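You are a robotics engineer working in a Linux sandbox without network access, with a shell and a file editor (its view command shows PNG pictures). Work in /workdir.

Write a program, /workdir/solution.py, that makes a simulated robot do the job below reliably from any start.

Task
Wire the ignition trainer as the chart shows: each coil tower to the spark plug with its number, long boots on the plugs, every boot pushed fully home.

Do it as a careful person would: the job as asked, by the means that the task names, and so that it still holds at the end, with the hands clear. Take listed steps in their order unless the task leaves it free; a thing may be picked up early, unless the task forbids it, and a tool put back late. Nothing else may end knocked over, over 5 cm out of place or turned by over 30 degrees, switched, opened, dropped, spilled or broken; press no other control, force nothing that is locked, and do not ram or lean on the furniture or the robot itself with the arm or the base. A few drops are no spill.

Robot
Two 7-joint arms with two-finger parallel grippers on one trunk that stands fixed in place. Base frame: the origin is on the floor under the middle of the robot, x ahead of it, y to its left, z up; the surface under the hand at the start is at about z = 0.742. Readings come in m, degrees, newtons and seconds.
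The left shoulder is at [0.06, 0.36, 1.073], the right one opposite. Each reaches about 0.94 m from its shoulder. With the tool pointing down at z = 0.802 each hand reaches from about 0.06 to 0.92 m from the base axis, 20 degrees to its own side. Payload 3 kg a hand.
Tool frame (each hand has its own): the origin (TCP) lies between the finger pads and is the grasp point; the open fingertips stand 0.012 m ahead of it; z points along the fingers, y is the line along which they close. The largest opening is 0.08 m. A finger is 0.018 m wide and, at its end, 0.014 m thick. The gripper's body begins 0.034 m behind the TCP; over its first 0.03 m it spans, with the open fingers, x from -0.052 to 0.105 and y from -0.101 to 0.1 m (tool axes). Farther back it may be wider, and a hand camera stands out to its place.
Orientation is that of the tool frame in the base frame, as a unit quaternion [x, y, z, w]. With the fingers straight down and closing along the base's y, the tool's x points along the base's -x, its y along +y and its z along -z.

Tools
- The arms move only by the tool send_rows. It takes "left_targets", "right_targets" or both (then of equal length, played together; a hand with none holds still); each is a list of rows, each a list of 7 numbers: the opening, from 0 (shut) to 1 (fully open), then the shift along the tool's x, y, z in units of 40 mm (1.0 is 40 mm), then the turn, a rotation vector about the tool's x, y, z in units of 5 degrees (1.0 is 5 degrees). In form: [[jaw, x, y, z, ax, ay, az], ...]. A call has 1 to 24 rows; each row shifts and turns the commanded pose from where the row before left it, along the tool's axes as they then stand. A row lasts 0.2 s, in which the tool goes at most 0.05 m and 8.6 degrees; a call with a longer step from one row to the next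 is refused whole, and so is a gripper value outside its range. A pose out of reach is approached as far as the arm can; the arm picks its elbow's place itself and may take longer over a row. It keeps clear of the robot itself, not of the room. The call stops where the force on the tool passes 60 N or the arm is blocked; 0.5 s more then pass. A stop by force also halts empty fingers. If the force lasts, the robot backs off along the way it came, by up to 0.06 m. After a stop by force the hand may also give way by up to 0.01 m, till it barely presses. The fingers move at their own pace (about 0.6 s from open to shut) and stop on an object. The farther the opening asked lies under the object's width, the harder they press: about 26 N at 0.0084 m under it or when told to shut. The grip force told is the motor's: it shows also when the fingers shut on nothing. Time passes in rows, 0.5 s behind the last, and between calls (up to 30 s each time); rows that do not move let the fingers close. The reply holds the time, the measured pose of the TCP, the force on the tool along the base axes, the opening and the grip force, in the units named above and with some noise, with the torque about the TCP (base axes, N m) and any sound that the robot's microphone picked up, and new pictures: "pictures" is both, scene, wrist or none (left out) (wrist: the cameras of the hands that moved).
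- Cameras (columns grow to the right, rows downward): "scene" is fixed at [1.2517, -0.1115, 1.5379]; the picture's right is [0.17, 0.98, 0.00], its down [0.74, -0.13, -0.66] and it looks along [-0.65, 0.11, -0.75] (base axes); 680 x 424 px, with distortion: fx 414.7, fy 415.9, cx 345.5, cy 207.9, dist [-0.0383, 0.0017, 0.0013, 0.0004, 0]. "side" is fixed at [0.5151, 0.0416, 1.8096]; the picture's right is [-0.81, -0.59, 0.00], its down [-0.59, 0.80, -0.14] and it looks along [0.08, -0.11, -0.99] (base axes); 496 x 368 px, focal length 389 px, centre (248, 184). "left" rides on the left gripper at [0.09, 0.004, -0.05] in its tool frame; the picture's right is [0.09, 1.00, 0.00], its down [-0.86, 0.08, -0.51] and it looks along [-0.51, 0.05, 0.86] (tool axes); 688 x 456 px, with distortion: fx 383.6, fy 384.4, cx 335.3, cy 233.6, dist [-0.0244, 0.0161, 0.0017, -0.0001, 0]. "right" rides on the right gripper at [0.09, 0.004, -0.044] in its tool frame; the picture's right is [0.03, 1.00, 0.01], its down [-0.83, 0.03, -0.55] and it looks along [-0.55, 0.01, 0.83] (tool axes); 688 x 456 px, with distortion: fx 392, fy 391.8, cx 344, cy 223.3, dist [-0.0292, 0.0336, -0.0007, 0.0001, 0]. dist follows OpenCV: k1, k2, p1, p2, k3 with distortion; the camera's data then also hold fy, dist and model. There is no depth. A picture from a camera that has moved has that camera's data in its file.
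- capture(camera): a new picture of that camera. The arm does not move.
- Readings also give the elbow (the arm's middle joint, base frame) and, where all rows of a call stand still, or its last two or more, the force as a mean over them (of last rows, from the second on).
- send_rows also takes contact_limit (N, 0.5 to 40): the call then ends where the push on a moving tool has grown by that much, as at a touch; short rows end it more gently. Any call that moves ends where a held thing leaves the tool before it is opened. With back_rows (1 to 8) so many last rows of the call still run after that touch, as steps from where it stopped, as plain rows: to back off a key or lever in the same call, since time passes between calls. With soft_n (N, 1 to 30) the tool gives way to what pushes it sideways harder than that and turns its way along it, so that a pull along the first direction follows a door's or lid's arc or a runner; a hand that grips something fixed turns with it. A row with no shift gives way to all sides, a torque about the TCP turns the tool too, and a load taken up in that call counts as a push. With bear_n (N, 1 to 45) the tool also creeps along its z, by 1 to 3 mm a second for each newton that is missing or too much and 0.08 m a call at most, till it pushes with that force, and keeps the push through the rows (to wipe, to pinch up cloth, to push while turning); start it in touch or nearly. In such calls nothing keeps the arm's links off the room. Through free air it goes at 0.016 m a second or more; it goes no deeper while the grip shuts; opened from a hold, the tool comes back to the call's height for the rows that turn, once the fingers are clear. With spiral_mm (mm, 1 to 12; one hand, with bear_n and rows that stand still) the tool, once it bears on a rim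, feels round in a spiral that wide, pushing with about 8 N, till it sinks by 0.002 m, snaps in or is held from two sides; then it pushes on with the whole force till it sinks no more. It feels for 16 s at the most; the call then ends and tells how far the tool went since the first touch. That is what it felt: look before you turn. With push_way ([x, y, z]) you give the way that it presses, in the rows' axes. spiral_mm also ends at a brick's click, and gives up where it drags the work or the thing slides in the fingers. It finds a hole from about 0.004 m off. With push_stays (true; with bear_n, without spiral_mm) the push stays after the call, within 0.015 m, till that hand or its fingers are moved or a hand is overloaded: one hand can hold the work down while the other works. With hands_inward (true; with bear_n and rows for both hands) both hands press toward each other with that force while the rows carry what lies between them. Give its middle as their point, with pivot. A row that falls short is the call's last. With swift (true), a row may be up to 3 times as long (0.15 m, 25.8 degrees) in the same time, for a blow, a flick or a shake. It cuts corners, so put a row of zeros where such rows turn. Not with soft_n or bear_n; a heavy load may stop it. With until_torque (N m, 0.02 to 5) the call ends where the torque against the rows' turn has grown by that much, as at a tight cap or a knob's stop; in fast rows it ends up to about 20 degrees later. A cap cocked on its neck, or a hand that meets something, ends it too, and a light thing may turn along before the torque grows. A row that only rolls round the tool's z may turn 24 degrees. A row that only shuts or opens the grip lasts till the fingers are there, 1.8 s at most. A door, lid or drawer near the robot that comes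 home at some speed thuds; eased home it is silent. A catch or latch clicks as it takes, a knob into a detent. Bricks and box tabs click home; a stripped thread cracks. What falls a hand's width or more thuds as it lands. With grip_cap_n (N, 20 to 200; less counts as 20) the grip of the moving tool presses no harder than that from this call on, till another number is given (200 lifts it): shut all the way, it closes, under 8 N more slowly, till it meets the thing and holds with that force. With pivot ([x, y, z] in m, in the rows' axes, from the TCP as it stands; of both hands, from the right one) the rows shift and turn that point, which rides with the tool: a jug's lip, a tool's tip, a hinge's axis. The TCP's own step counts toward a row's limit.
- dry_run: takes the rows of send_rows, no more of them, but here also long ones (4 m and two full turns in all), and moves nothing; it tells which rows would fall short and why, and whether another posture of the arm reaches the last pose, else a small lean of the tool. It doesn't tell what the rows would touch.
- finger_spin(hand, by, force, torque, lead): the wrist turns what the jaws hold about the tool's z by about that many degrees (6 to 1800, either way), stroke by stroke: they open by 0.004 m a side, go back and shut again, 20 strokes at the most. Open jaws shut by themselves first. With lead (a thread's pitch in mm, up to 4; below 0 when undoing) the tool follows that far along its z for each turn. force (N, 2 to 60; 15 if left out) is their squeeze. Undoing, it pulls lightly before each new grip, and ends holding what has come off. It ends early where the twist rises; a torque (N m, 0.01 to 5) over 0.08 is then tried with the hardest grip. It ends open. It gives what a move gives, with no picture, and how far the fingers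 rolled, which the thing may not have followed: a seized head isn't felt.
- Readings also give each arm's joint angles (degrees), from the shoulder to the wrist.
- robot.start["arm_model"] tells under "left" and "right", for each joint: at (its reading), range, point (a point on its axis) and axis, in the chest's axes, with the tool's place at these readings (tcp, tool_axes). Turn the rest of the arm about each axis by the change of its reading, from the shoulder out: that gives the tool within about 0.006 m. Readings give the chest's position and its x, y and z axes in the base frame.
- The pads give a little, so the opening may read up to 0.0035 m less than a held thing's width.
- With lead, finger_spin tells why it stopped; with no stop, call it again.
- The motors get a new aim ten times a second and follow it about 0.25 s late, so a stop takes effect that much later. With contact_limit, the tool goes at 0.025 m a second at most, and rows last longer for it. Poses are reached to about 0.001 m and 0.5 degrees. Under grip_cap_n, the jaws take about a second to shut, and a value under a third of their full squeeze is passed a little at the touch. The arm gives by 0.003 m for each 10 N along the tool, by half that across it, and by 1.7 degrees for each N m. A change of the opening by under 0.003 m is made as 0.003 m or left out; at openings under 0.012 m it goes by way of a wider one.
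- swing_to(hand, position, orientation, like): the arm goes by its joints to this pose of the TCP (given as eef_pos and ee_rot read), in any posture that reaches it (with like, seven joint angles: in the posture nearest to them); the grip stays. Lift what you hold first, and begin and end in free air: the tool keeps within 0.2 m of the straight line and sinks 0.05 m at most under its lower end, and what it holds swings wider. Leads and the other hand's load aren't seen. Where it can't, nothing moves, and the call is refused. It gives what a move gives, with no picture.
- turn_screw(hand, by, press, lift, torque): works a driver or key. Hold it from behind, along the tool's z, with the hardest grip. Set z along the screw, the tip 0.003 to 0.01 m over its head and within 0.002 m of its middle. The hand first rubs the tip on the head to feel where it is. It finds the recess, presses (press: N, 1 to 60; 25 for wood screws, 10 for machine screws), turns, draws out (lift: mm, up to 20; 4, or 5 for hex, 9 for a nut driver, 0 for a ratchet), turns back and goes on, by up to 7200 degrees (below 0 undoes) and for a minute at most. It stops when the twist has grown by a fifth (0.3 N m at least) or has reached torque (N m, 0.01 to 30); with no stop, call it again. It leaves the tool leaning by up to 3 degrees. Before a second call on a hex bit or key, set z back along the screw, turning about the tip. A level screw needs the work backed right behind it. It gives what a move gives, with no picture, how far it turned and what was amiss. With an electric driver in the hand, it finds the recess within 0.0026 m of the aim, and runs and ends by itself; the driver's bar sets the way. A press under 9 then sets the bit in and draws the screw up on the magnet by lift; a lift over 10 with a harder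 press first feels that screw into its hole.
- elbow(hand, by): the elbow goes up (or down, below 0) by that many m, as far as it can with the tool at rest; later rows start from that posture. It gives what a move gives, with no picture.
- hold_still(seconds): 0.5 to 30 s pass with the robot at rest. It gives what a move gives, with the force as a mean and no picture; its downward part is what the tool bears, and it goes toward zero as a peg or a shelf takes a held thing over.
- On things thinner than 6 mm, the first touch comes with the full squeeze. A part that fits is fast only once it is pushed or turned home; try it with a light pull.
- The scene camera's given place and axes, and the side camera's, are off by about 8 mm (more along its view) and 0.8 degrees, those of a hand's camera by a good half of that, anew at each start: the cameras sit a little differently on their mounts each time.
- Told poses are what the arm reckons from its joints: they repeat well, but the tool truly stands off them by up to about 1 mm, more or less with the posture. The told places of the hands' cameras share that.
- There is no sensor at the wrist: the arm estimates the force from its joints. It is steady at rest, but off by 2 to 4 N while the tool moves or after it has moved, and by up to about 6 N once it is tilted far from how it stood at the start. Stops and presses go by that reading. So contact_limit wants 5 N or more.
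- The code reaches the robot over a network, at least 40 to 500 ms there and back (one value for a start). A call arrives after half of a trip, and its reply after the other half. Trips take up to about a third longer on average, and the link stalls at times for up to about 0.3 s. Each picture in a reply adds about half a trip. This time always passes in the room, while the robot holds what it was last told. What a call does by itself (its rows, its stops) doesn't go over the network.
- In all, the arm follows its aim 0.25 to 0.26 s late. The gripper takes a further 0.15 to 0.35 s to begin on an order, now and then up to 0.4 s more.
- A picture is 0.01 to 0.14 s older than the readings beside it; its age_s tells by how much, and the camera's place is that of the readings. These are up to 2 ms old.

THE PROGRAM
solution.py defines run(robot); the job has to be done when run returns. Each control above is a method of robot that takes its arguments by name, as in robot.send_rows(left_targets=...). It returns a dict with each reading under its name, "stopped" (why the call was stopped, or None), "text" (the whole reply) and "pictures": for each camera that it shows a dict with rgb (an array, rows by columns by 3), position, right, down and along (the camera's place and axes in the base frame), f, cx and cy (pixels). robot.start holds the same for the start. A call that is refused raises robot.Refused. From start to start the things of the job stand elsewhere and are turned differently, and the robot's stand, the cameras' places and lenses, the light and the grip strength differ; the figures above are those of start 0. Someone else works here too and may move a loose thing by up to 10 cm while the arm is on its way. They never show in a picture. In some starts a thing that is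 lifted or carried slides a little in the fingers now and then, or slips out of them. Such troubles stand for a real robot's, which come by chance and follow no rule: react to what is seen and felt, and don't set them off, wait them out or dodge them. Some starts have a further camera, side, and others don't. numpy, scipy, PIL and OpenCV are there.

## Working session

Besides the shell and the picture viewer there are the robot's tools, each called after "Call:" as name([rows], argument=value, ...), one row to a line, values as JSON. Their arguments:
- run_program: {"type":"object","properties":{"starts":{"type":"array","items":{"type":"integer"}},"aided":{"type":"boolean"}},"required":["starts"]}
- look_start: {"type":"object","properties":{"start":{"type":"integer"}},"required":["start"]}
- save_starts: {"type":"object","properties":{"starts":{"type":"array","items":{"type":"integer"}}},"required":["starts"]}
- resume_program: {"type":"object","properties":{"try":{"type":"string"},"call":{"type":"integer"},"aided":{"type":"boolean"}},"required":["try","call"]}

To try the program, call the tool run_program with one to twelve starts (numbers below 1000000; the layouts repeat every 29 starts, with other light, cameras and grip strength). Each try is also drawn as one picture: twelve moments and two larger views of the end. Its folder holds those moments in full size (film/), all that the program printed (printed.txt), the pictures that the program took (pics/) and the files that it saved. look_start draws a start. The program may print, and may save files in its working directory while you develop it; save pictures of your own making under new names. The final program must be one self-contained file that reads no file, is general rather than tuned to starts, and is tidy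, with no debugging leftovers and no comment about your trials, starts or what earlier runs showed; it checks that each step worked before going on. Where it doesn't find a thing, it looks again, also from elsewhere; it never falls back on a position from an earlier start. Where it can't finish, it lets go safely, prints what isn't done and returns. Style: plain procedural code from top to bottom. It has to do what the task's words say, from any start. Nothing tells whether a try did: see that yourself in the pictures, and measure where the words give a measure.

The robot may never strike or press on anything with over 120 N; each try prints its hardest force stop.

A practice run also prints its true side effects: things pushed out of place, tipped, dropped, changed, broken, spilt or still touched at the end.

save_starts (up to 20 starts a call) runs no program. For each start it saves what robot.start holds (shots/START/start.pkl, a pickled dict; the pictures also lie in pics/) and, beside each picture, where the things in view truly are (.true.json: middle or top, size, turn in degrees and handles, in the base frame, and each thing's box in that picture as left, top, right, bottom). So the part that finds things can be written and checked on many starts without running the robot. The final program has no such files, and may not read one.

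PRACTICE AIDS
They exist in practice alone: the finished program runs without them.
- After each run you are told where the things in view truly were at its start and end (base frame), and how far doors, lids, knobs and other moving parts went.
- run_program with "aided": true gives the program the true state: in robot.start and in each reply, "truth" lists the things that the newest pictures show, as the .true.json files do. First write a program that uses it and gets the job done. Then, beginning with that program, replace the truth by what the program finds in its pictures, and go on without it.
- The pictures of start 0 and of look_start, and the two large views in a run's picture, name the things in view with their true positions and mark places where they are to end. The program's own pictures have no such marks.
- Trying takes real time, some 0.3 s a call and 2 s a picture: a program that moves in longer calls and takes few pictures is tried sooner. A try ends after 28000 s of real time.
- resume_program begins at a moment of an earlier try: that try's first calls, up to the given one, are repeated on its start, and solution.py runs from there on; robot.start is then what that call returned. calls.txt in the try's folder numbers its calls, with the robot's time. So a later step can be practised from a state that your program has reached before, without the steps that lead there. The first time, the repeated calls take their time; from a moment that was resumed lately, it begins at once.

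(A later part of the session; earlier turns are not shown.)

```bash
cd /workdir && cat src/h_plan.py src/t_main.py
```

```text
# ---------------------------------------------------------------- ways to take hold

def lead_balls(lead):
    """A lead as a chain of balls [x, y, z, radius, cost of a finger's touch, cost of the hand's touch]."""
    ends = []
    for boot in lead["boots"]:
        along = np.linspace(0.006, boot["kind"]["length"] - 0.006, BOOT_BALLS)
        costs = [4, 4] if boot["post"] is None else [100, 100]
        ends.append(np.c_[boot_point(boot, along), np.tile([boot["kind"]["radius"], *costs], (BOOT_BALLS, 1))])
    costs = [0.7, 0.1] if loose_boots(lead) else [0.7, 0.25]
    return np.r_[ends[0][::-1], np.c_[lead["cable"], np.tile([CABLE_RADIUS, *costs], (CABLE_BALLS, 1))], ends[1]]


def trainer_balls():
    """The posts, and the edges of the plate, the heads, their covers and the chart, as balls."""
    balls = [[x, y, POST_Z, radius] for y in POST_Y[PLUGS] for x, radius in [(-0.009, 0.0035), (0.002, 0.006)]]
    balls += [[x, y, POST_Z, radius] for y in POST_Y for x, radius in [(0.007, 0.007), (0.017, 0.007), (0.03, 0.01)]]
    for x, z, end in [(0.03, 0.002, 0.36), (0.04, 0.03, 0.33), (0.04, 0.075, 0.33), (0.075, 0.1, 0.33),
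                      (0.12, 0.1, 0.36), (0.13, 0.25, 0.36)]:
        balls += [[x, y, z, 0.006] for y in np.linspace(-end, end, 60)]
    return np.c_[balls, np.full((len(balls), 2), 100)]


def crowding(job, hand, pose, opening, balls, margin=0.003):
    """The cost of all that the hand would touch, or nearly, as it goes along its fingers to the pose."""
    x, y, z = np.moveaxis((balls[:, :3] - pose[..., None, :3]) @ tool_axes(pose), -1, 0)
    (tip, _, thin), (root, wide, thick) = FINGER_SECTIONS
    lens = job["mount"][hand][0]
    jaws = np.max([abs(x) - wide, abs(y) - opening / 2 - np.interp(z, [root, tip], [thick, thin]), z - tip], 0)
    body = np.max([abs(x + 0.005) - 0.047, abs(y) - 0.102, z - root], 0)
    camera = np.max([abs(x - lens[0] - 0.005) - 0.03, abs(y - lens[1]) - 0.025, z - lens[2] - 0.016], 0)
    gaps = np.stack([jaws, np.minimum(body, camera)], -1) - balls[:, 3:4]
    return (balls[:, 4:] * np.clip(1 - gaps / margin, 0, 1.5)).sum((-1, -2))


def strain(job, hand, pose):
    """A cost that rises as the pose nears the limits of the arm."""
    reach, turn = stretch(job, hand, pose), abs(wrist_turn(job, hand, pose)[0])
    across = -SIDES[hand] * pose[..., 1]
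    excess = [(reach - 0.65) / 0.025, (0.29 - reach) / 0.025, (turn - 125) / 12, (across - 0.1) / 0.12]
    return (np.maximum(excess, 0) ** 3).sum(0)


def grasp_at(hand, point, angles, radius, least_depth=0.003):
    """A grasp on a round thing whose axis runs through the point, with the fingertips just off the table."""
    opening = 2 * radius + 0.009 if radius > CABLE_RADIUS else 0.022
    pose = np.r_[point, angles]
    slopes = np.abs(tool_axes(pose)[2])
    lowest = point[2] - slopes @ [FINGER_SECTIONS[0][1], opening / 2 + FINGER_SECTIONS[0][2], FINGERTIP]
    depth = max(least_depth, ((0.002 if radius > CABLE_RADIUS else 0.001) - lowest) / slopes[2])
    return {"hand": hand, "pose": drawn_back(pose, depth), "depth": depth, "opening": opening, "radius": radius}


def leaning(yaw, rise, lean):
    """The hand's yaw and pitch over a boot. For a far lean it is turned round, so that its camera is on top."""
    return (yaw, rise + lean) if lean < 20 else (yaw + 180, -rise - lean)


def boot_grasp(hand, boot, grip, lean, roll, least_depth):
    """A grasp on a boot, grip from its tail."""
    angles = [*leaning(*boot["pose"][3:], lean), roll]
    grasp = grasp_at(hand, boot_point(boot, grip), angles, boot["kind"]["radius"], least_depth)
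    return dict(grasp, boot=boot, grip=grip, lean=lean, roll=roll, least_depth=least_depth)


def repeats(places, pose, within):
    """A cost for trying again what has been tried at one of the places."""
    return 2.5 * sum(np.linalg.norm(pose[..., :2] - place[:2], axis=-1) < within for place in places)


def grasp_cost(job, grasp, balls):
    hand, pose = grasp["hand"], grasp["pose"]
    lens_z, heel_z = pose[2] + np.array([job["mount"][hand][0], [-0.052, 0, -0.034]]) @ tool_axes(pose)[2]
    cost = strain(job, hand, pose) + repeats(job["tried"], pose, 0.02) + abs(pose[4]) / 20 + abs(pose[5]) / 4
    if cost > 25 or lens_z < 0.03 or heel_z < 0.007 or grasp["depth"] > FINGERTIP + 0.001:
        return np.inf
    return cost + crowding(job, hand, pose, grasp["opening"], balls)


def grasps_for(job, lead, others):
    """The grasps on a lead's loose boots and its cable, best first: each with the ball it holds and its twist to that."""
    own, grasps = lead_balls(lead), []
    for end, boot in enumerate(lead["boots"]):
        if boot["post"] is None and boot["score"] > 0.45:
            balls = np.r_[others, own[:-BOOT_BALLS - 2] if end else own[BOOT_BALLS + 2:]]
            for choice in itertools.product(SIDES, [boot], boot["kind"]["grips"], LEANS, (0, 6, -6), (0.003, 0.007)):
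                grasp = boot_grasp(*choice)
                cost = grasp_cost(job, grasp, balls) + 20 * (grasp["grip"] - 0.025) + 300 * (grasp["depth"] - 0.0045)
                along = CABLE_LENGTH + grasp["grip"] if end else -grasp["grip"]
                twist = grasp["pose"][3] - boot["pose"][3] + 180 * (1 - end)
                grasps.append(dict(grasp, cost=cost, ball=abs(ALONG - along).argmin(), twist=twist))
    doubts = 15 * np.maximum(misfits(job["views"], lead) - 0.4, 0)
    for ball in range(BOOT_BALLS + (24 if seated_boot(lead) else 4), BOOT_BALLS + CABLE_BALLS - 3, 2):
        piece, balls = own[ball - 2:ball + 3, :3], np.r_[others, own[:ball - 2], own[ball + 3:]]
        course = unit(piece[3] - piece[1])
        # A lead is steered best from near a free boot, and worst by its bend.
        remote = np.interp(ALONG[ball], [0, 0.13, 0.17, 0.27, 0.31, CABLE_LENGTH],
                           [9, 7, 6, 4, 2.5, 0] if seated_boot(lead) else [1, 1.5, 5, 5, 2.5, 2])
        remote += doubts[ball - BOOT_BALLS]
        for hand, turn, pitch in itertools.product(SIDES, (0, 22, -22, 180, 158, -158), (0, 15, -15, -30)):
            grasp = grasp_at(hand, piece[2], [yaw_of(course) + turn, pitch, 0], CABLE_RADIUS)
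            cost = grasp_cost(job, grasp, balls) + abs(heading(turn)[1]) + 3 * abs(course[2]) + remote
            grasps.append(dict(grasp, cost=cost, ball=ball, twist=turn, piece=piece))
    return sorted((grasp for grasp in grasps if grasp["cost"] < 25), key=lambda grasp: grasp["cost"])


def rakes_for(job, lead, others):
    """The ways to draw a lead out from under the posts: the shut fingers go down behind it and are pulled back."""
    own, rakes = lead_balls(lead), []
    for hand, (ball, (x, y, z, radius)) in itertools.product(SIDES, enumerate(own[:, :4])):
        if RAKED_X + 0.03 < x < RAKE_X - 0.005 and z < 0.016:
            rake = grasp_at(hand, [min(x + radius + 0.018, RAKE_X), y, 0.01], [*leaning(0, 0, LEANS[-1]), 0], 0.01)
            swept = (abs(others[:, 1] - y) < 0.03) & (RAKED_X - 0.03 < others[:, 0]) & (others[:, 0] < x)
            cost = grasp_cost(job, dict(rake, opening=0), np.r_[others, own]) + 0.2 * swept.sum()
            cost += np.interp(ALONG[ball], [0, 0.04, CABLE_LENGTH], [14, 12, 14])
            rakes.append(dict(rake, cost=cost, lead=lead, post=None, raking=True))
            rakes[-1].update(ball=ball, parts=(cost,))  #DBG
    return rakes


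# ---------------------------------------------------------------- choosing what to do next

def open_posts(job, lead):
    """The posts that the lead's next boot may go on: one of a free pair, or the one that matches its seated boot's."""
    if seated_boot(lead):
        return [job["partner"][seated_boot(lead)["post"]]]
    return [post for post in lead["boots"][0]["kind"]["posts"] if not {post, job["partner"][post]} & set(job["seated"])]


def in_fitting_order(lead):
    """The lead, running from the boot that goes on first. That is the long one, unless it is caught on its own cable."""
    long, short = lead["boots"]
    gaps, _ = cKDTree(lead["cable"][CABLE_BALLS // 2:]).query(boot_point(long, np.linspace(0.02, 0.052, 9)))
    caught = long["post"] is None and long["score"] > 0 and gaps.min() < (0.0105 if short["post"] is None else 0.025)
    order = -1 if caught or seated_boot(lead) is short else 1
    return dict(lead, boots=lead["boots"][::order], cable=lead["cable"][::order], caught=caught)


def needs_tug(lead):
    """A caught long boot can be pulled off its cable once a tower holds the short boot."""
    return lead["caught"] and seated_boot(lead) is not None


def handedness(lead):
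    """1 if the bend that a cable keeps carries its second boot to the left of its first, else -1."""
    course = np.unwrap(np.radians(yaw_of(np.diff(lead["cable"][::3], axis=0))))
    return 1 if course[-1] < course[0] else -1


def mismatch(job, lead, plug):
    """The cost of a plug at which a loose lead's short boot would land on the inner, crowded side."""
    side = handedness(lead)
    rivals = sum(handedness(other) == side for other in job["leads"] if not seated_boot(other))
    suited = sum(side * POST_Y[post] > 0 for post in open_posts(job, lead))
    return 10 * (side * POST_Y[plug] < 0 and rivals <= suited)


def covering(job, points, plug, side):
    """How badly a lead that is wired to the plug, landing to that side, would cover or shut in a loose lead's points."""
    x, y = points[..., 0], points[..., 1]
    ends = POST_Y[[plug, job["partner"][plug]]]
    in_loop = abs(y - ends.mean()) < np.ptp(ends) / 2 + np.where(x > -0.15, 0.08, 0.02)
    in_landing = abs(y - POST_Y[plug] - 0.13 * side) < 0.14
    return np.maximum(np.clip(10 * x + 2.4, 0, 2) * in_loop, np.clip(2.5 * x + 0.6, 0, 0.25) * in_landing) @ WORTH


def exposure(job, points, plugs):
    return np.max([covering(job, points, plug, np.sign(POST_Y[plug])) for plug in plugs], 0)


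def burden(lead, other):
    """How much of the other lead lies on this one."""
    apart, nearest = cKDTree(other["cable"][:, :2]).query(lead["cable"][:, :2])
    return (apart < 0.006) @ np.clip(0.4 + 100 * (other["cable"][nearest, 2] - lead["cable"][:, 2]), 0, 0.8)


def post_pose(grasp, post, short_by):
    """The pose at which the held boot is that much short of home on the post."""
    point = boot_point(home_boot(post), grasp["grip"] - short_by)
    return drawn_back(np.r_[point, leaning(0, 0, grasp["lean"]), 0], grasp["depth"])


def landing_start(grasp, plug, side):
    """The pose from which a hanging lead comes in sideways to a plug, so that its other boot lands well clear."""
    x = -0.07 if side * POST_Y[plug] > 0 else -0.13
    return np.r_[x, POST_Y[plug] + 0.25 * side, 0.33, leaning(0, 0, grasp["lean"]), 0]


def onward_costs(job, lead):
    """The cost of bringing the lead's next boot to a post, for each hand, lean and post."""
    costs, side = {}, handedness(lead)
    for hand, lean, post in itertools.product(SIDES, LEANS, open_posts(job, lead)):
        grasp = {"lean": lean, "grip": 0.028, "depth": 0.005}
        costs[hand, lean, post] = strain(job, hand, post_pose(grasp, post, 0))
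        if not seated_boot(lead):
            costs[hand, lean, post] += 0.5 * strain(job, hand, landing_start(grasp, post, side)) + mismatch(job, lead, post)
    return costs


def lead_shapes(layouts, side):
    """A lead's points and their courses for each layout [x, y, yaw of its first boot, how far its bend is opened]."""
    yaw, opened = layouts[:, 2:3], layouts[:, 3:]
    bend = np.interp(ALONG, [0.165, 0.253], [0, 180]) - opened * np.interp(ALONG, [0.08, 0.35], [0, 1])
    courses = yaw + 180 - side * bend
    points = np.cumsum(np.diff(ALONG, prepend=0)[:, None] * heading(courses)[..., :2], 1)
    return points + (layouts[:, :2] - points[:, BOOT_BALLS])[:, None], courses


def level_poses(points, z, yaws, pitch):
    return np.column_stack([points, *np.broadcast_arrays(z, yaws, pitch, 0)])


def handiness(job, onward, points, yaws, balls):
    """The extra cost of taking a boot to a post from each of these places among the balls."""
    costs = []
    for hand, lean in itertools.product(SIDES, LEANS):
        least = min(cost for key, cost in onward.items() if key[:2] == (hand, lean))
        poses = level_poses(points, 0.014, *leaning(yaws, 0, lean))
        costs.append(strain(job, hand, poses) + crowding(job, hand, poses, 0.04, balls, 0.03) / 50 + lean / 10 + least)
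    return np.min(costs, 0) - np.min(costs)


def near_edge(points):
    """How far the points reach into the table's margin."""
    return np.maximum(np.maximum(NEAREST_X + 0.05 - points[..., 0], abs(points[..., 1]) - FARTHEST_Y + 0.02), 0)


def clear_places(job, lead, others, onward):
    """The best ways for the lead to lie, out of the way and with its next boot free and handy: points, courses, costs."""
    fixed = seated_boot(lead)
    if fixed:
        choices = fixed["pose"][:1], fixed["pose"][1:2], range(-20, 21, 5), range(-90, 101, 5)
    else:
        choices = np.arange(-0.27, -0.03, 0.025), np.arange(-0.6, 0.61, 0.03), range(0, 360, 20), [30]
    points, courses = lead_shapes(np.array(list(itertools.product(*choices)), float), handedness(lead))
    x, y = points[:, 2 * BOOT_BALLS if fixed else 0:].T
    within = ((x > NEAREST_X) & (x < np.where(abs(y) > 0.4, 0.03, -0.03)) & (abs(y) < FARTHEST_Y)).all(0)
    points, courses = points[within], courses[within]
    apart, nearest = cKDTree(others[:, :2]).query(points)
    near = np.clip(1.5 - apart / 0.035, 0, 1)
    costs = 0.3 * (near * (others[nearest, 3] > 2 * CABLE_RADIUS)).sum(1)
    if fixed:
        costs += 0.7 * near[:, 30:] @ WORTH[::-1][30:]
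        costs += handiness(job, onward, points[:, -2], courses[:, -2], others[others[:, 4] > 10])
    else:
        costs += 0.7 * near @ (WORTH + 0.5 * (ALONG > CABLE_LENGTH))
        costs += handiness(job, onward, points[:, 3], courses[:, 3] + 180, others[:0])
        costs += 0.5 * exposure(job, points, open_posts(job, lead)) + 20 * near_edge(points).max(1)
    best = np.argsort(costs)[:400]
    return points[best], courses[best], costs[best]


def release_height(grasp):
    """A boot is set down on the table; a cable is let go above it, lest it spring up between the fingers."""
    return 0.055 if "piece" in grasp else max(grasp["radius"] + grasp["depth"] + 0.002, FINGERTIP + 0.007)


def low_pitch(pose):
    """The nearest pitch to the pose's at which the hand can go down to the table."""
    return np.clip(pose[4], -33, 15)


def laying(job, plan):
    """The plan to lay a lead in the best of its clear places that the grasp allows."""
    hand, pose, ball, lead = plan["hand"], plan["pose"], plan["ball"], plan["lead"]
    points, courses, costs = plan["places"]
    goals = level_poses(points[:, ball], release_height(plan), courses[:, ball] + plan["twist"], low_pitch(pose))
    # A hanging end touches down first; the held part is then drawn away from it, which opens the bend.
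    aside = np.interp(ALONG[ball], [-0.02, 0.02, 0.13, 0.27, 0.42, 0.45], [0.12, 0.18, 0.16, -0.11, -0.11, -0.08])
    back = np.interp(ALONG[ball], [0.14, 0.19, 0.25, 0.31], [0, 0.21, 0.21, 0])
    spread = aside * handedness(lead) * heading(courses[:, 0] - 90) - back * heading(courses[:, 0])
    overs = level_poses(goals[:, :2] + (0 if seated_boot(lead) else spread[:, :2]), 0.3, goals[:, 3], goals[:, 4])
    costs = (costs + strain(job, hand, goals) + 0.5 * strain(job, hand, overs) + repeats(job["laid"], goals, 0.05)
             + 2 * np.linalg.norm(goals[:, :2] - pose[:2], axis=1) + 100 * near_edge(overs))
    best = costs.argmin()
    cost = plan["cost"] + 6 + 2 * len(job["laid"]) + 0.7 * costs[best]
    plan = dict(plan, shape=points[best], parts=(*plan["parts"], costs[best]))  #DBG
    return dict(plan, post=None, goal=goals[best], over=overs[best], cost=cost)


def plans_for(job, lead):
    """All that could be done with a lead: to put a boot on a post, or to lay it where it is handier."""
    rest = [other for other in job["leads"] if other is not lead]
    others = np.concatenate([trainer_balls()] + [lead_balls(other) for other in rest])
    lead = in_fitting_order(lead)
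    posts = open_posts(job, lead)
    if seated_boot(lead):
        urgency, costs = 70, {post: 0 for post in posts if lead["margin"] >= SURE_PAIR}
    else:
        overhang = np.clip(200 * (NEAREST_X - lead["cable"][:, 0].mean()), 0, 8)
        urgency = exposure(job, lead_balls(lead), posts) + overhang
        loose = [lead_balls(other) for other in rest if not seated_boot(other)]
        costs = {post: sum(covering(job, balls, post, handedness(lead)) for balls in loose) - 12 * lead["caught"]
                 for post in posts}
    onward = onward_costs(job, lead)
    places = clear_places(job, lead, others, onward)
    holds = [dict(grasp, lead=lead, places=places) for grasp in grasps_for(job, lead, others)]
    if needs_tug(lead):
        holds = [hold for hold in holds if "piece" in hold and ALONG[hold["ball"]] > 0.7 * CABLE_LENGTH]
    holds = [dict(hold, parts=(hold["cost"], -urgency)) for hold in holds]  #DBG
    fittings = [dict(hold, post=post, cost=hold["cost"] + onward[hold["hand"], hold["lean"], post])
                for hold in holds for post in costs if "boot" in hold and post in hold["boot"]["kind"]["posts"]]
    moves = [laying(job, hold) for hold in holds[:150]] + rakes_for(job, lead, others)
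    # Nothing is won by moving a lead that is both handy and out of the way.
    costs[None] = 2 * max(12 - urgency - min((plan["cost"] for plan in fittings), default=12), 0)
    order = sum(burden(lead, other) for other in rest) - urgency
    return [dict(plan, cost=plan["cost"] + costs[plan["post"]] + order) for plan in fittings + moves]


def way_up(start, height):
    """The poses that lift a lead, away from the posts and from the table's edge."""
    clear = start + [np.clip(-0.16 - start[0], -0.08, 0.05), 0, 0, 0, 0, 0]
    return [raised(start, 0.02), at_height(clear, min(height, HIGH)), at_height(clear, height)]


def way_for(plan, start):
    """The poses through which what is held is lifted, those through which it goes across, and those that lower it."""
    post, tethered = plan["post"], seated_boot(plan["lead"])
    if "raking" in plan:
        return [], [], [np.r_[RAKED_X, start[1:]]]
    if needs_tug(plan["lead"]):
        # The tug goes square to the tower, so that the short boot stays on.
        middle = tethered["pose"][1]
        aside = np.copysign(CABLE_LENGTH - ALONG[plan["ball"]] + 0.13, start[1] - middle)
        tug = [np.r_[-0.045, middle + share * aside, LOW, start[3:]] for share in (0.4, 1)]
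        return [raised(start, 0.04), *tug], [at_height(plan["goal"], LOW)], [plan["goal"]]
    if post is None and tethered:
        return way_up(start, LOW), [at_height(plan["goal"], LOW)], [plan["goal"]]
    if post is None:
        knee = at_height(plan["over"], 0.22 if "piece" in plan else 0.3)
        return way_up(start, HANG), [at_height(knee, HANG), knee, (knee + plan["goal"]) / 2], [plan["goal"]]
    before = post_pose(plan, post, plan["boot"]["kind"]["depth"] + 0.012)
    if tethered:
        over = np.r_[-0.07, (start[1] + before[1]) / 2, 0.22, before[3:]]
        return [at_height(start, LOW)], [over, at_height(before, LOW)], [before]
    aside, near = landing_start(plan, post, handedness(plan["lead"])), raised(before, 0.03)
    return way_up(start, HANG), [at_height(aside, HANG), aside, 0.2 * aside + 0.8 * near], [near, before]


def choose_plan(job):
    """The best plan that the arm can follow from end to end, or None."""
    plans = [plan for lead in job["leads"] if loose_boots(lead) and open_posts(job, lead) for plan in plans_for(job, lead)]
    refused = []
    for plan in sorted(plans, key=lambda each: each["cost"]):
        hand, pose = plan["hand"], plan["pose"]
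        key = (hand, plan["post"], *np.round(pose / [0.03, 0.03, 1, 40, 7, 100]))
        if key not in refused and len(refused) < 40:
            make_room(job, hand)
            if can_follow(job, hand, at_height(pose, HIGH), pose, *itertools.chain(*way_for(plan, pose))):
                return plan
            refused.append(key)
    return None


# ---------------------------------------------------------------- the job

def take_step(job):
    """See how the leads lie; put one boot on its post, or lay one lead where it is handier. False if neither can be tried."""
    survey(job)
    for lead in job["leads"]:
        if seated_boot(lead) and lead["margin"] == 0:
            check_post(job, seated_boot(lead)["post"])
    plan = choose_plan(job)
    if plan is None:
        return False
    plan.setdefault("goal", way_for(plan, plan["pose"])[-1][-1])  #DBG
    log(job, 'PLAN', plan["hand"], 'long' if plan["ball"] < 37 else 'short', 'cable %.0f' % (1000 * ALONG[plan["ball"]]) if "piece" in plan else 'rake%.0f' % (1000 * ALONG[plan["ball"]]) if "raking" in plan else 'boot', 'post', plan["post"], 'cost %.1f' % plan["cost"], mm(plan["pose"]), '->', mm(plan["goal"]), np.round(plan["parts"], 1))  #DBG
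    event(job, 'plan', plan={k: v for k, v in plan.items() if k != 'places'})  #DBG
    if not seated_boot(plan["lead"]):
        job["lay before"] = [lead["boots"][1] for lead in job["leads"]]
    job["leads"] = [lead for lead in job["leads"] if unclaimed(lead["boots"], [plan["lead"]])]
    worked = rake(job, plan) if "raking" in plan else carry_out(job, plan)
    rise(job, plan["hand"])
    if not worked:
        log(job, 'FAILED')  #DBG
        job["tried"].append(plan["pose"])
    elif plan["post"] is not None:
        job["laid"] = []
        if not job["seated"][plan["post"]]:
            check_post(job, plan["post"])
    return True


def check_all_posts(job):
    job["popped"] = False
    for post in sorted(job["seated"], key=lambda each: POST_Y[each]):
        check_post(job, post)


def wire(job):
    """Take steps till all boots are on. They are checked at the end, and whenever one is heard to come off."""
    idle = 0
    for _ in range(MOST_STEPS):
        try:
            idle = 0 if take_step(job) else idle + 1
            if job["popped"] or len(job["seated"]) == 12:
                check_all_posts(job)
        except job["robot"].Refused:
            log(job, 'REFUSED', traceback.format_exc())  #DBG
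            empty_hands(job)
        if len(job["seated"]) == 12 and not job["popped"] or idle == 5:
            break
    park(job, *SIDES)


def run(robot):
    start = robot.start
    job = {"robot": robot, "reply": start, "jaw": {hand: 1.0 for hand in SIDES}, "random": np.random.default_rng(0),
           "shoulder": {hand: np.add(start["chest position"], start["arm_model"][hand]["point"][0]) for hand in SIDES},
           "snapped": False, "popped": False, "seated": {}, "leads": [], "lay before": [], "tried": [], "laid": []}
    views = find_trainer(job)
    numbers = views and read_numbers(views)
    if numbers is None:
        print("Not done: the trainer and its numbers were not found, and no lead is fitted.")
        return
    job["partner"] = [next(k for k in range(12) if k != post and numbers[k] == numbers[post]) for post in range(12)]
    try:
        wire(job)
    except RuntimeError as trouble:
        print("Stopped:", trouble)
    undone = [f"{'plug' if post in PLUGS else 'tower'} {numbers[post]}" for post in range(12) if not job["seated"].get(post)]
    print("Not done: no boot has snapped home on " + ", ".join(undone) if undone else "All six leads are fitted.")
    print('time %.0f plans %d failed %d pics %d' % (job['reply']['time'], sum(e['kind'] == 'plan' for e in EVENTS), len(job["tried"]), len(KEPT)))  #DBG
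```

```bash
cd /workdir && cat src/d_trainer.py src/e_digits.py src/f_boots.py
```

```text
# ---------------------------------------------------------------- finding the trainer

def square_edges(view, grid, cell, band):
    """How much brighter it is inside than outside each of the four sides of a label at each grid point."""
    light = np.sqrt(sample(view["rgb"].mean(2), project(view, grid)))
    half = round(LABEL_SIDE / 2 / cell)
    sides = []
    for axis in (0, 1):
        slope = ndimage.gaussian_filter1d(light, band / cell, axis, order=1) * band / cell
        slope = ndimage.uniform_filter1d(slope, 2 * half - 1, 1 - axis)
        sides += [np.roll(slope, half, axis), -np.roll(slope, -half, axis)]
    return np.array(sides)


def find_coil(view, middle, half_x, half_y, yaws):
    """The row of six tower labels in a view, as a frame [x, y, z, yaw] within the view's, or None."""
    best, found, cell = 0.35, None, 0.002
    for yaw, z in itertools.product(yaws, np.arange(-0.03, 0.031, 0.01)):
        turn = about_z(yaw)
        grid = level_grid([0, 0, z + LABELS[6, 2]], half_x, half_y, cell) @ turn.T + middle
        squares = cv2.GaussianBlur(np.maximum(square_edges(view, grid, cell, 0.002).min(0), 0), (0, 0), 0.7)
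        row = np.array([np.roll(squares, -round(y / cell), 1) for y in POST_Y[TOWERS]])
        score = np.prod(row, 0) ** (1 / 6)
        if score.max() > best:
            best = score.max()
            found = np.r_[grid.reshape(-1, 3)[score.argmax()] - turn @ (LABELS[6] * [1, 0, 1]), yaw]
    log(None, 'coil', round(best, 2), found)  #DBG
    return found


def label_pixels(view, posts, within):
    """The pixel of the middle of each of these posts' labels that shows near its expected place."""
    pixels, cell = {}, 0.00025
    for post in posts:
        grid = level_grid(LABELS[post], within + 0.016, within + 0.016, cell)
        margin = round(0.016 / cell)
        sides = square_edges(view, grid, cell, 0.0007)[:, margin:-margin, margin:-margin]
        score = np.prod(np.maximum(sides, 0), 0) ** 0.25
        i, j = np.unravel_index(score.argmax(), score.shape)
        if score.max() > 0.12 and 0 < min(i, j) and max(i, j) < len(score) - 1:
            pixels[post] = project(view, grid[i + margin, j + margin])
    return pixels


def fit_to_labels(job, pictures, marks):
    """Fit the trainer's frame and the errors of both camera mounts; gives the median miss in pixels."""
    def misses(x):
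        errors = {"left": x[4:10], "right": x[10:]}
        found = [project(placed(picture, x[:4], errors), LABELS[list(mark)]) - list(mark.values())
                 for picture, mark in zip(pictures, marks) if mark]
        return np.r_[np.concatenate(found).ravel(), x[4:] * np.tile([30, 30, 30, 0.7, 0.7, 0.7], 2)]

    start = np.r_[job["frame"], job["errors"]["left"], job["errors"]["right"]]
    fit = least_squares(misses, start, loss="soft_l1", f_scale=0.5, x_scale="jac")
    job["frame"], job["errors"] = fit.x[:4], {"left": fit.x[4:10], "right": fit.x[10:]}
    log(job, 'fit', [len(m) for m in marks], np.percentile(np.abs(fit.fun), [50, 90, 99]), fit.x)  #DBG
    return np.median(np.abs(fit.fun))


def calibrate(job, pictures):
    """Refine the trainer's frame and the camera mounts: first by the tower labels, then by all."""
    marks = []
    for picture in pictures:
        coil = find_coil(placed(picture, job["frame"], job["errors"]), [0.05, 0, 0], 0.07, 0.17, [-2, 0, 2])
        marks.append({})
        if coil is not None:
            frame = job["frame"] + np.r_[about_z(job["frame"][3]) @ coil[:3], coil[3]]
            marks[-1] = label_pixels(placed(picture, frame, job["errors"]), TOWERS, 0.005)
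    if any(sum(len(m) > 3 for p, m in zip(pictures, marks) if p["hand"] == hand) < 3 for hand in SIDES):
        return False
    miss = fit_to_labels(job, pictures, marks)
    for within in (0.004, 0.002):
        marks = [label_pixels(placed(p, job["frame"], job["errors"]), range(12), within) for p in pictures]
        miss = fit_to_labels(job, pictures, marks)
    for hand in SIDES:
        places, axes = zip(*(picture["mount"] for picture in pictures if picture["hand"] == hand))
        told = np.mean(places, 0), Rotation.from_matrix(axes).mean().as_matrix()
        job["mount"][hand] = corrected(told, job["errors"][hand])
    return miss < 0.8


def find_trainer(job):
    """Look out for the trainer from several places, and calibrate on it from all round."""
    for x, y, yaw, pitch in [(0.42, 0, 0, 0), (0.45, 0, 0, 15), (0.42, 0.15, 15, 5), (0.42, -0.15, -15, 5),
                             (0.42, 0, 0, -20)]:
        job["frame"] = np.array([0, 0, ROUGH_TABLE_Z, 0])
        job["errors"] = {hand: np.zeros(6) for hand in SIDES}
        move_both(job, {hand: [x, y + 0.15 * side, 0.38, yaw - 10 * side, pitch, 0] for hand, side in SIDES.items()})
        pictures = [take_picture(job, hand) for hand in SIDES]
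        job["mount"] = {picture["hand"]: picture["mount"] for picture in pictures}
        job["focal"] = {picture["hand"]: picture["focal"][0] for picture in pictures}
        views = (placed(picture, job["frame"], job["errors"]) for picture in pictures)
        coils = (find_coil(view, [0.7, y, 0], 0.35, 0.45, range(-45, 46, 3)) for view in views)
        coil = next((coil for coil in coils if coil is not None), None)
        if coil is None:
            continue
        job["frame"] = job["frame"] + coil
        for hand, side in SIDES.items():
            make_room(job, hand)
            for turn, lean in [(-50, 0), (0, 22), (45, 0), (0, -22)]:
                distance = job["focal"][hand] / 1500
                move(job, hand, aimed(job, hand, [0.02, 0.07 * side, 0.078], distance, turn * side, lean))
                pictures.append(take_picture(job, hand))
        if calibrate(job, pictures):
            return [placed(picture, job["frame"], job["errors"]) for picture in pictures]
    return None


def label_digit(view, post):
    """How well a post's label fits each of the digits 1 to 6 in a view."""
    grid = level_grid(LABELS[post], 0.0095, 0.0095, 0.00025)[::-1, ::-1]
    light = sample(view["rgb"].mean(2), project(view, grid))
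    ink = light < np.percentile(light, [3, 90]).mean()
    rows, columns = np.flatnonzero(ink.sum(1) > 3), np.flatnonzero(ink.sum(0) > 3)
    if len(rows) < 20 or len(columns) < 10:
        return np.zeros(6)
    shape = cv2.resize(-light[rows[0]:rows[-1] + 1, columns[0]:columns[-1] + 1], (5, 7), interpolation=cv2.INTER_AREA)
    patterns = np.array([[mark == "#" for mark in "".join(DIGITS.split()[k::6])] for k in range(6)])
    return np.corrcoef(shape.ravel(), patterns)[0, 1:]


def read_numbers(views):
    """The number of each of the twelve posts, or None if the labels can't be read."""
    fits = [[np.zeros(6)] for _ in POST_Y]
    for view in views:
        for post in label_pixels(view, range(12), 0.002):
            fits[post].append(label_digit(view, post))
    fits = np.array([np.max(each, 0) for each in fits])
    digits = np.concatenate([linear_sum_assignment(-fits[posts])[1] for posts in (PLUGS, TOWERS)])
    log(None, 'digits', digits + 1, fits[range(12), digits].round(2), (fits[range(12), digits] - np.sort(fits, 1)[:, -2]).round(2))  #DBG
    clear = fits[range(12), digits] > 0.6
    return digits + 1 if min(clear[PLUGS].sum(), clear[TOWERS].sum()) >= 5 else None


# ---------------------------------------------------------------- finding the boots

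def with_maps(job, view):
    """The view with five maps: clear of the fingers, red, black, light and bluish."""
    clear = np.zeros(view["rgb"].shape[:2], np.float32)
    clear[4:-4, 4:-4] = 1
    from_tool = dict(view, place=job["mount"][view["hand"]][0], axes=job["mount"][view["hand"]][1])
    for side in (1, -1):
        corners = [[x * wide, side * (view["gap"] / 2 + y), z] for z, wide, thick in FINGER_SECTIONS
                   for x in (1.1, -1.1) for y in (-0.002, thick + 0.002)]
        cv2.fillConvexPoly(clear, cv2.convexHull(project(from_tool, np.array(corners)).astype(np.int32)), 0)
    pixels = project(view, level_grid([-0.15, 0, 0], 0.17, 0.55, 0.01))
    table = sample(view["rgb"], pixels)[sample(clear, pixels) > 0.9]
    white = np.median(table if len(table) > 20 else view["rgb"].reshape(-1, 3), 0)
    r, g, b = cv2.split(cv2.GaussianBlur(view["rgb"] / np.maximum(white, 1), (0, 0), 0.7))
    red = np.clip((r - (g + b) / 2) / 0.8, 0, 1)
    black = np.clip((0.7 - np.maximum(r, b)) / 0.3, 0, 1)
    return dict(view, maps=np.dstack([clear, red, black, g, np.clip(b - g, -0.02, 0.08)]))


def masked(view, rods):
    """The view with the rods, each given by its two ends and its radius, marked as not clear."""
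    clear = view["maps"][..., 0].copy()
    for ends, radius in rods:
        width = 2 * radius * view["focal"][0] / max((ends[0] - view["place"]) @ view["axes"][:, 2], 0.1)
        cv2.line(clear, *project(view, ends).round().astype(int).tolist(), 0, max(round(width), 1))
    return dict(view, maps=np.dstack([clear, view["maps"][..., 1:]]))


def look(job, hand):
    return with_maps(job, placed(take_picture(job, hand), job["frame"], job["errors"]))


def boot_scores(views, kind, poses):
    """How well boots at poses [x, y, z of the tail, yaw, rise] fit the views, from 0 to about 1."""
    along = np.linspace(0.008, kind["length"] - 0.004, 6)
    radius = np.interp(along, [0, TAPER], [0.0045, kind["radius"]])
    rings = [np.c_[along, side * radius + np.sign(side) * more, front * radius] for side, more, front in
             [(0, 0, 1), (1, -0.002, 0.3), (-1, -0.002, 0.3), (1, 0.002, 0), (-1, 0.002, 0)]]
    cable = [[s, t, CABLE_RADIUS] for t in (0, 0.0045, -0.0045) for s in (0.002, -0.002, -0.006, -0.01)]
    probes = np.concatenate(rings + [cable]).astype(np.float32)
    tails, axis = poses[:, :3], heading(poses[:, 3], poses[:, 4])
    total, count = 0, 0.2
    for view in views:
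        side = unit(np.cross(view["place"] - tails, axis))
        points = tails[:, None] + probes @ np.stack([axis, side, np.cross(axis, side)], 1)
        values = sample(view["maps"], project(view, points))
        _, red, black, light, bluish = values[:, :30].reshape(-1, 5, 6, 5).transpose(3, 0, 1, 2)
        middle, left, right = values[:, 30:, 1].reshape(-1, 3, 4).transpose(1, 0, 2)
        # Where another cable crosses the tail, the joint is neither sharp nor even.
        behind = np.minimum(2 * middle[:, 1:], 1).mean(1)
        joint = np.maximum(0.5 * behind + 0.7 * (middle[:, 1] - middle[:, 0]) - 0.9 * np.abs(left - right).mean(1),
                           0.25 * behind * (kind is LONG))
        edge = np.abs(light[:, 1:3] - light[:, 3:])
        if kind is LONG:
            body, edge = black[:, :3], np.tanh(edge / 0.4)
        else:
            body = np.clip(1 - black - 3 * red, 0, 1)[:, :3]
            edge = np.tanh(edge / 0.25 + (bluish[:, 1:3] - bluish[:, 3:]) / 0.05) * (red[:, 3:] < 0.1)
        score = joint * body.mean((1, 2)) ** 2 * np.maximum(0.2 + edge.mean((1, 2)), 0)
        seen = values[..., 0].min(1)
        total, count = total + seen * np.sqrt(score), count + seen
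    sunk = kind["radius"] - tails[:, 2] - np.minimum(TAPER * axis[:, 2], kind["length"] * axis[:, 2])
    return total / count - 30 * np.maximum(sunk, 0) - np.clip(-3 * sunk, 0, 0.04) - 0.04 * np.abs(axis[:, 2])


def fit_boot(views, kind, pose, spread):
    """The boot that fits the views best near that pose."""
    noise = np.random.default_rng(0).normal(size=(8, 200, 5))
    for steps in noise:
        poses = pose + steps * spread
        scores = boot_scores(views, kind, poses)
        best = poses[np.argsort(-scores)[:16]]
        pose, spread = best.mean(0), 0.7 * best.std(0) + 0.3 * np.asarray(spread)
    return {"kind": kind, "pose": pose, "score": scores.max(), "post": None}


def boot_point(boot, from_tail):
    return boot["pose"][:3] + np.multiply.outer(from_tail, heading(*boot["pose"][3:]))


def alike(boot, other):
    """Whether two boots take up much the same room."""
    return np.linalg.norm(boot_point(boot, 0.02) - boot_point(other, 0.02)) < 0.013


def behind_posts(points):
    return (points[..., 0] > 0.06) & (abs(points[..., 1]) < 0.42)


def find_boots(views, kind, seated):
    """The likeliest loose boots of a kind. They are sought where the red of a cable has a corner."""
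    views = [masked(view, [(boot_point(boot, np.array([0, 0.02])), 0.004) for boot in seated]) for view in views]
    guesses = []
    grid = level_grid([-0.16, 0, kind["radius"]], 0.28, 0.78, 0.002)
    around = np.array(list(itertools.product([-0.003, 0, 0.003], [-0.003, 0, 0.003], [0], range(0, 360, 15), [0])))
    for view in views:
        red = sample(view["maps"][..., 1], project(view, grid))
        corners = cv2.goodFeaturesToTrack(red, 90, 0.04, 4, mask=np.uint8(~behind_posts(grid)), blockSize=4)
        for j, i in [] if corners is None else corners[:, 0].astype(int):
            poses = np.r_[grid[i, j], 0, 0] + around
            scores = boot_scores([view], kind, poses)
            if scores.max() > 0.25:
                ray = np.r_[view["place"] - grid[i, j], 0, 0]
                poses = poses[scores.argmax()] + np.outer(np.arange(0, 0.08, 0.003), ray / ray[2])
                poses = np.concatenate([poses + [0, 0, 0, 0, rise] for rise in (0, -25)])
                scores = boot_scores(views, kind, poses)
                guesses.append({"pose": poses[scores.argmax()], "score": scores.max()})
    tried, boots = [], []
    for guess in sorted(guesses, key=lambda each: -each["score"]):
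        if len(seated + tried) < 13 and not any(alike(guess, boot) for boot in seated + tried):
            tried.append(fit_boot(views, kind, guess["pose"], [0.003, 0.003, 0.003, 10, 8]))
    for boot in sorted(tried, key=lambda each: -each["score"]):
        if boot["score"] > 0.3 and not any(alike(boot, other) for other in seated + boots):
            boots.append(boot)
    return boots[:8 - len(seated)]


def tail_offset(view, tail, axis):
    """How far a boot's tail is ahead of its expected place, along its axis; None if it isn't seen."""
    offsets = np.arange(0.012, -0.035, -0.00025)
    side = unit(np.cross(view["place"] - tail, axis))
    line = tail + CABLE_RADIUS * np.cross(axis, side) + np.outer(offsets, axis)
    red = np.mean([sample(view["maps"][..., 1], project(view, line + t * side)) for t in (-0.001, 0, 0.001)], 0)
    first = np.argmax(red > 0.4 * red.max())
    return offsets[first] if red.max() > 0.2 and first > 0 else None
```

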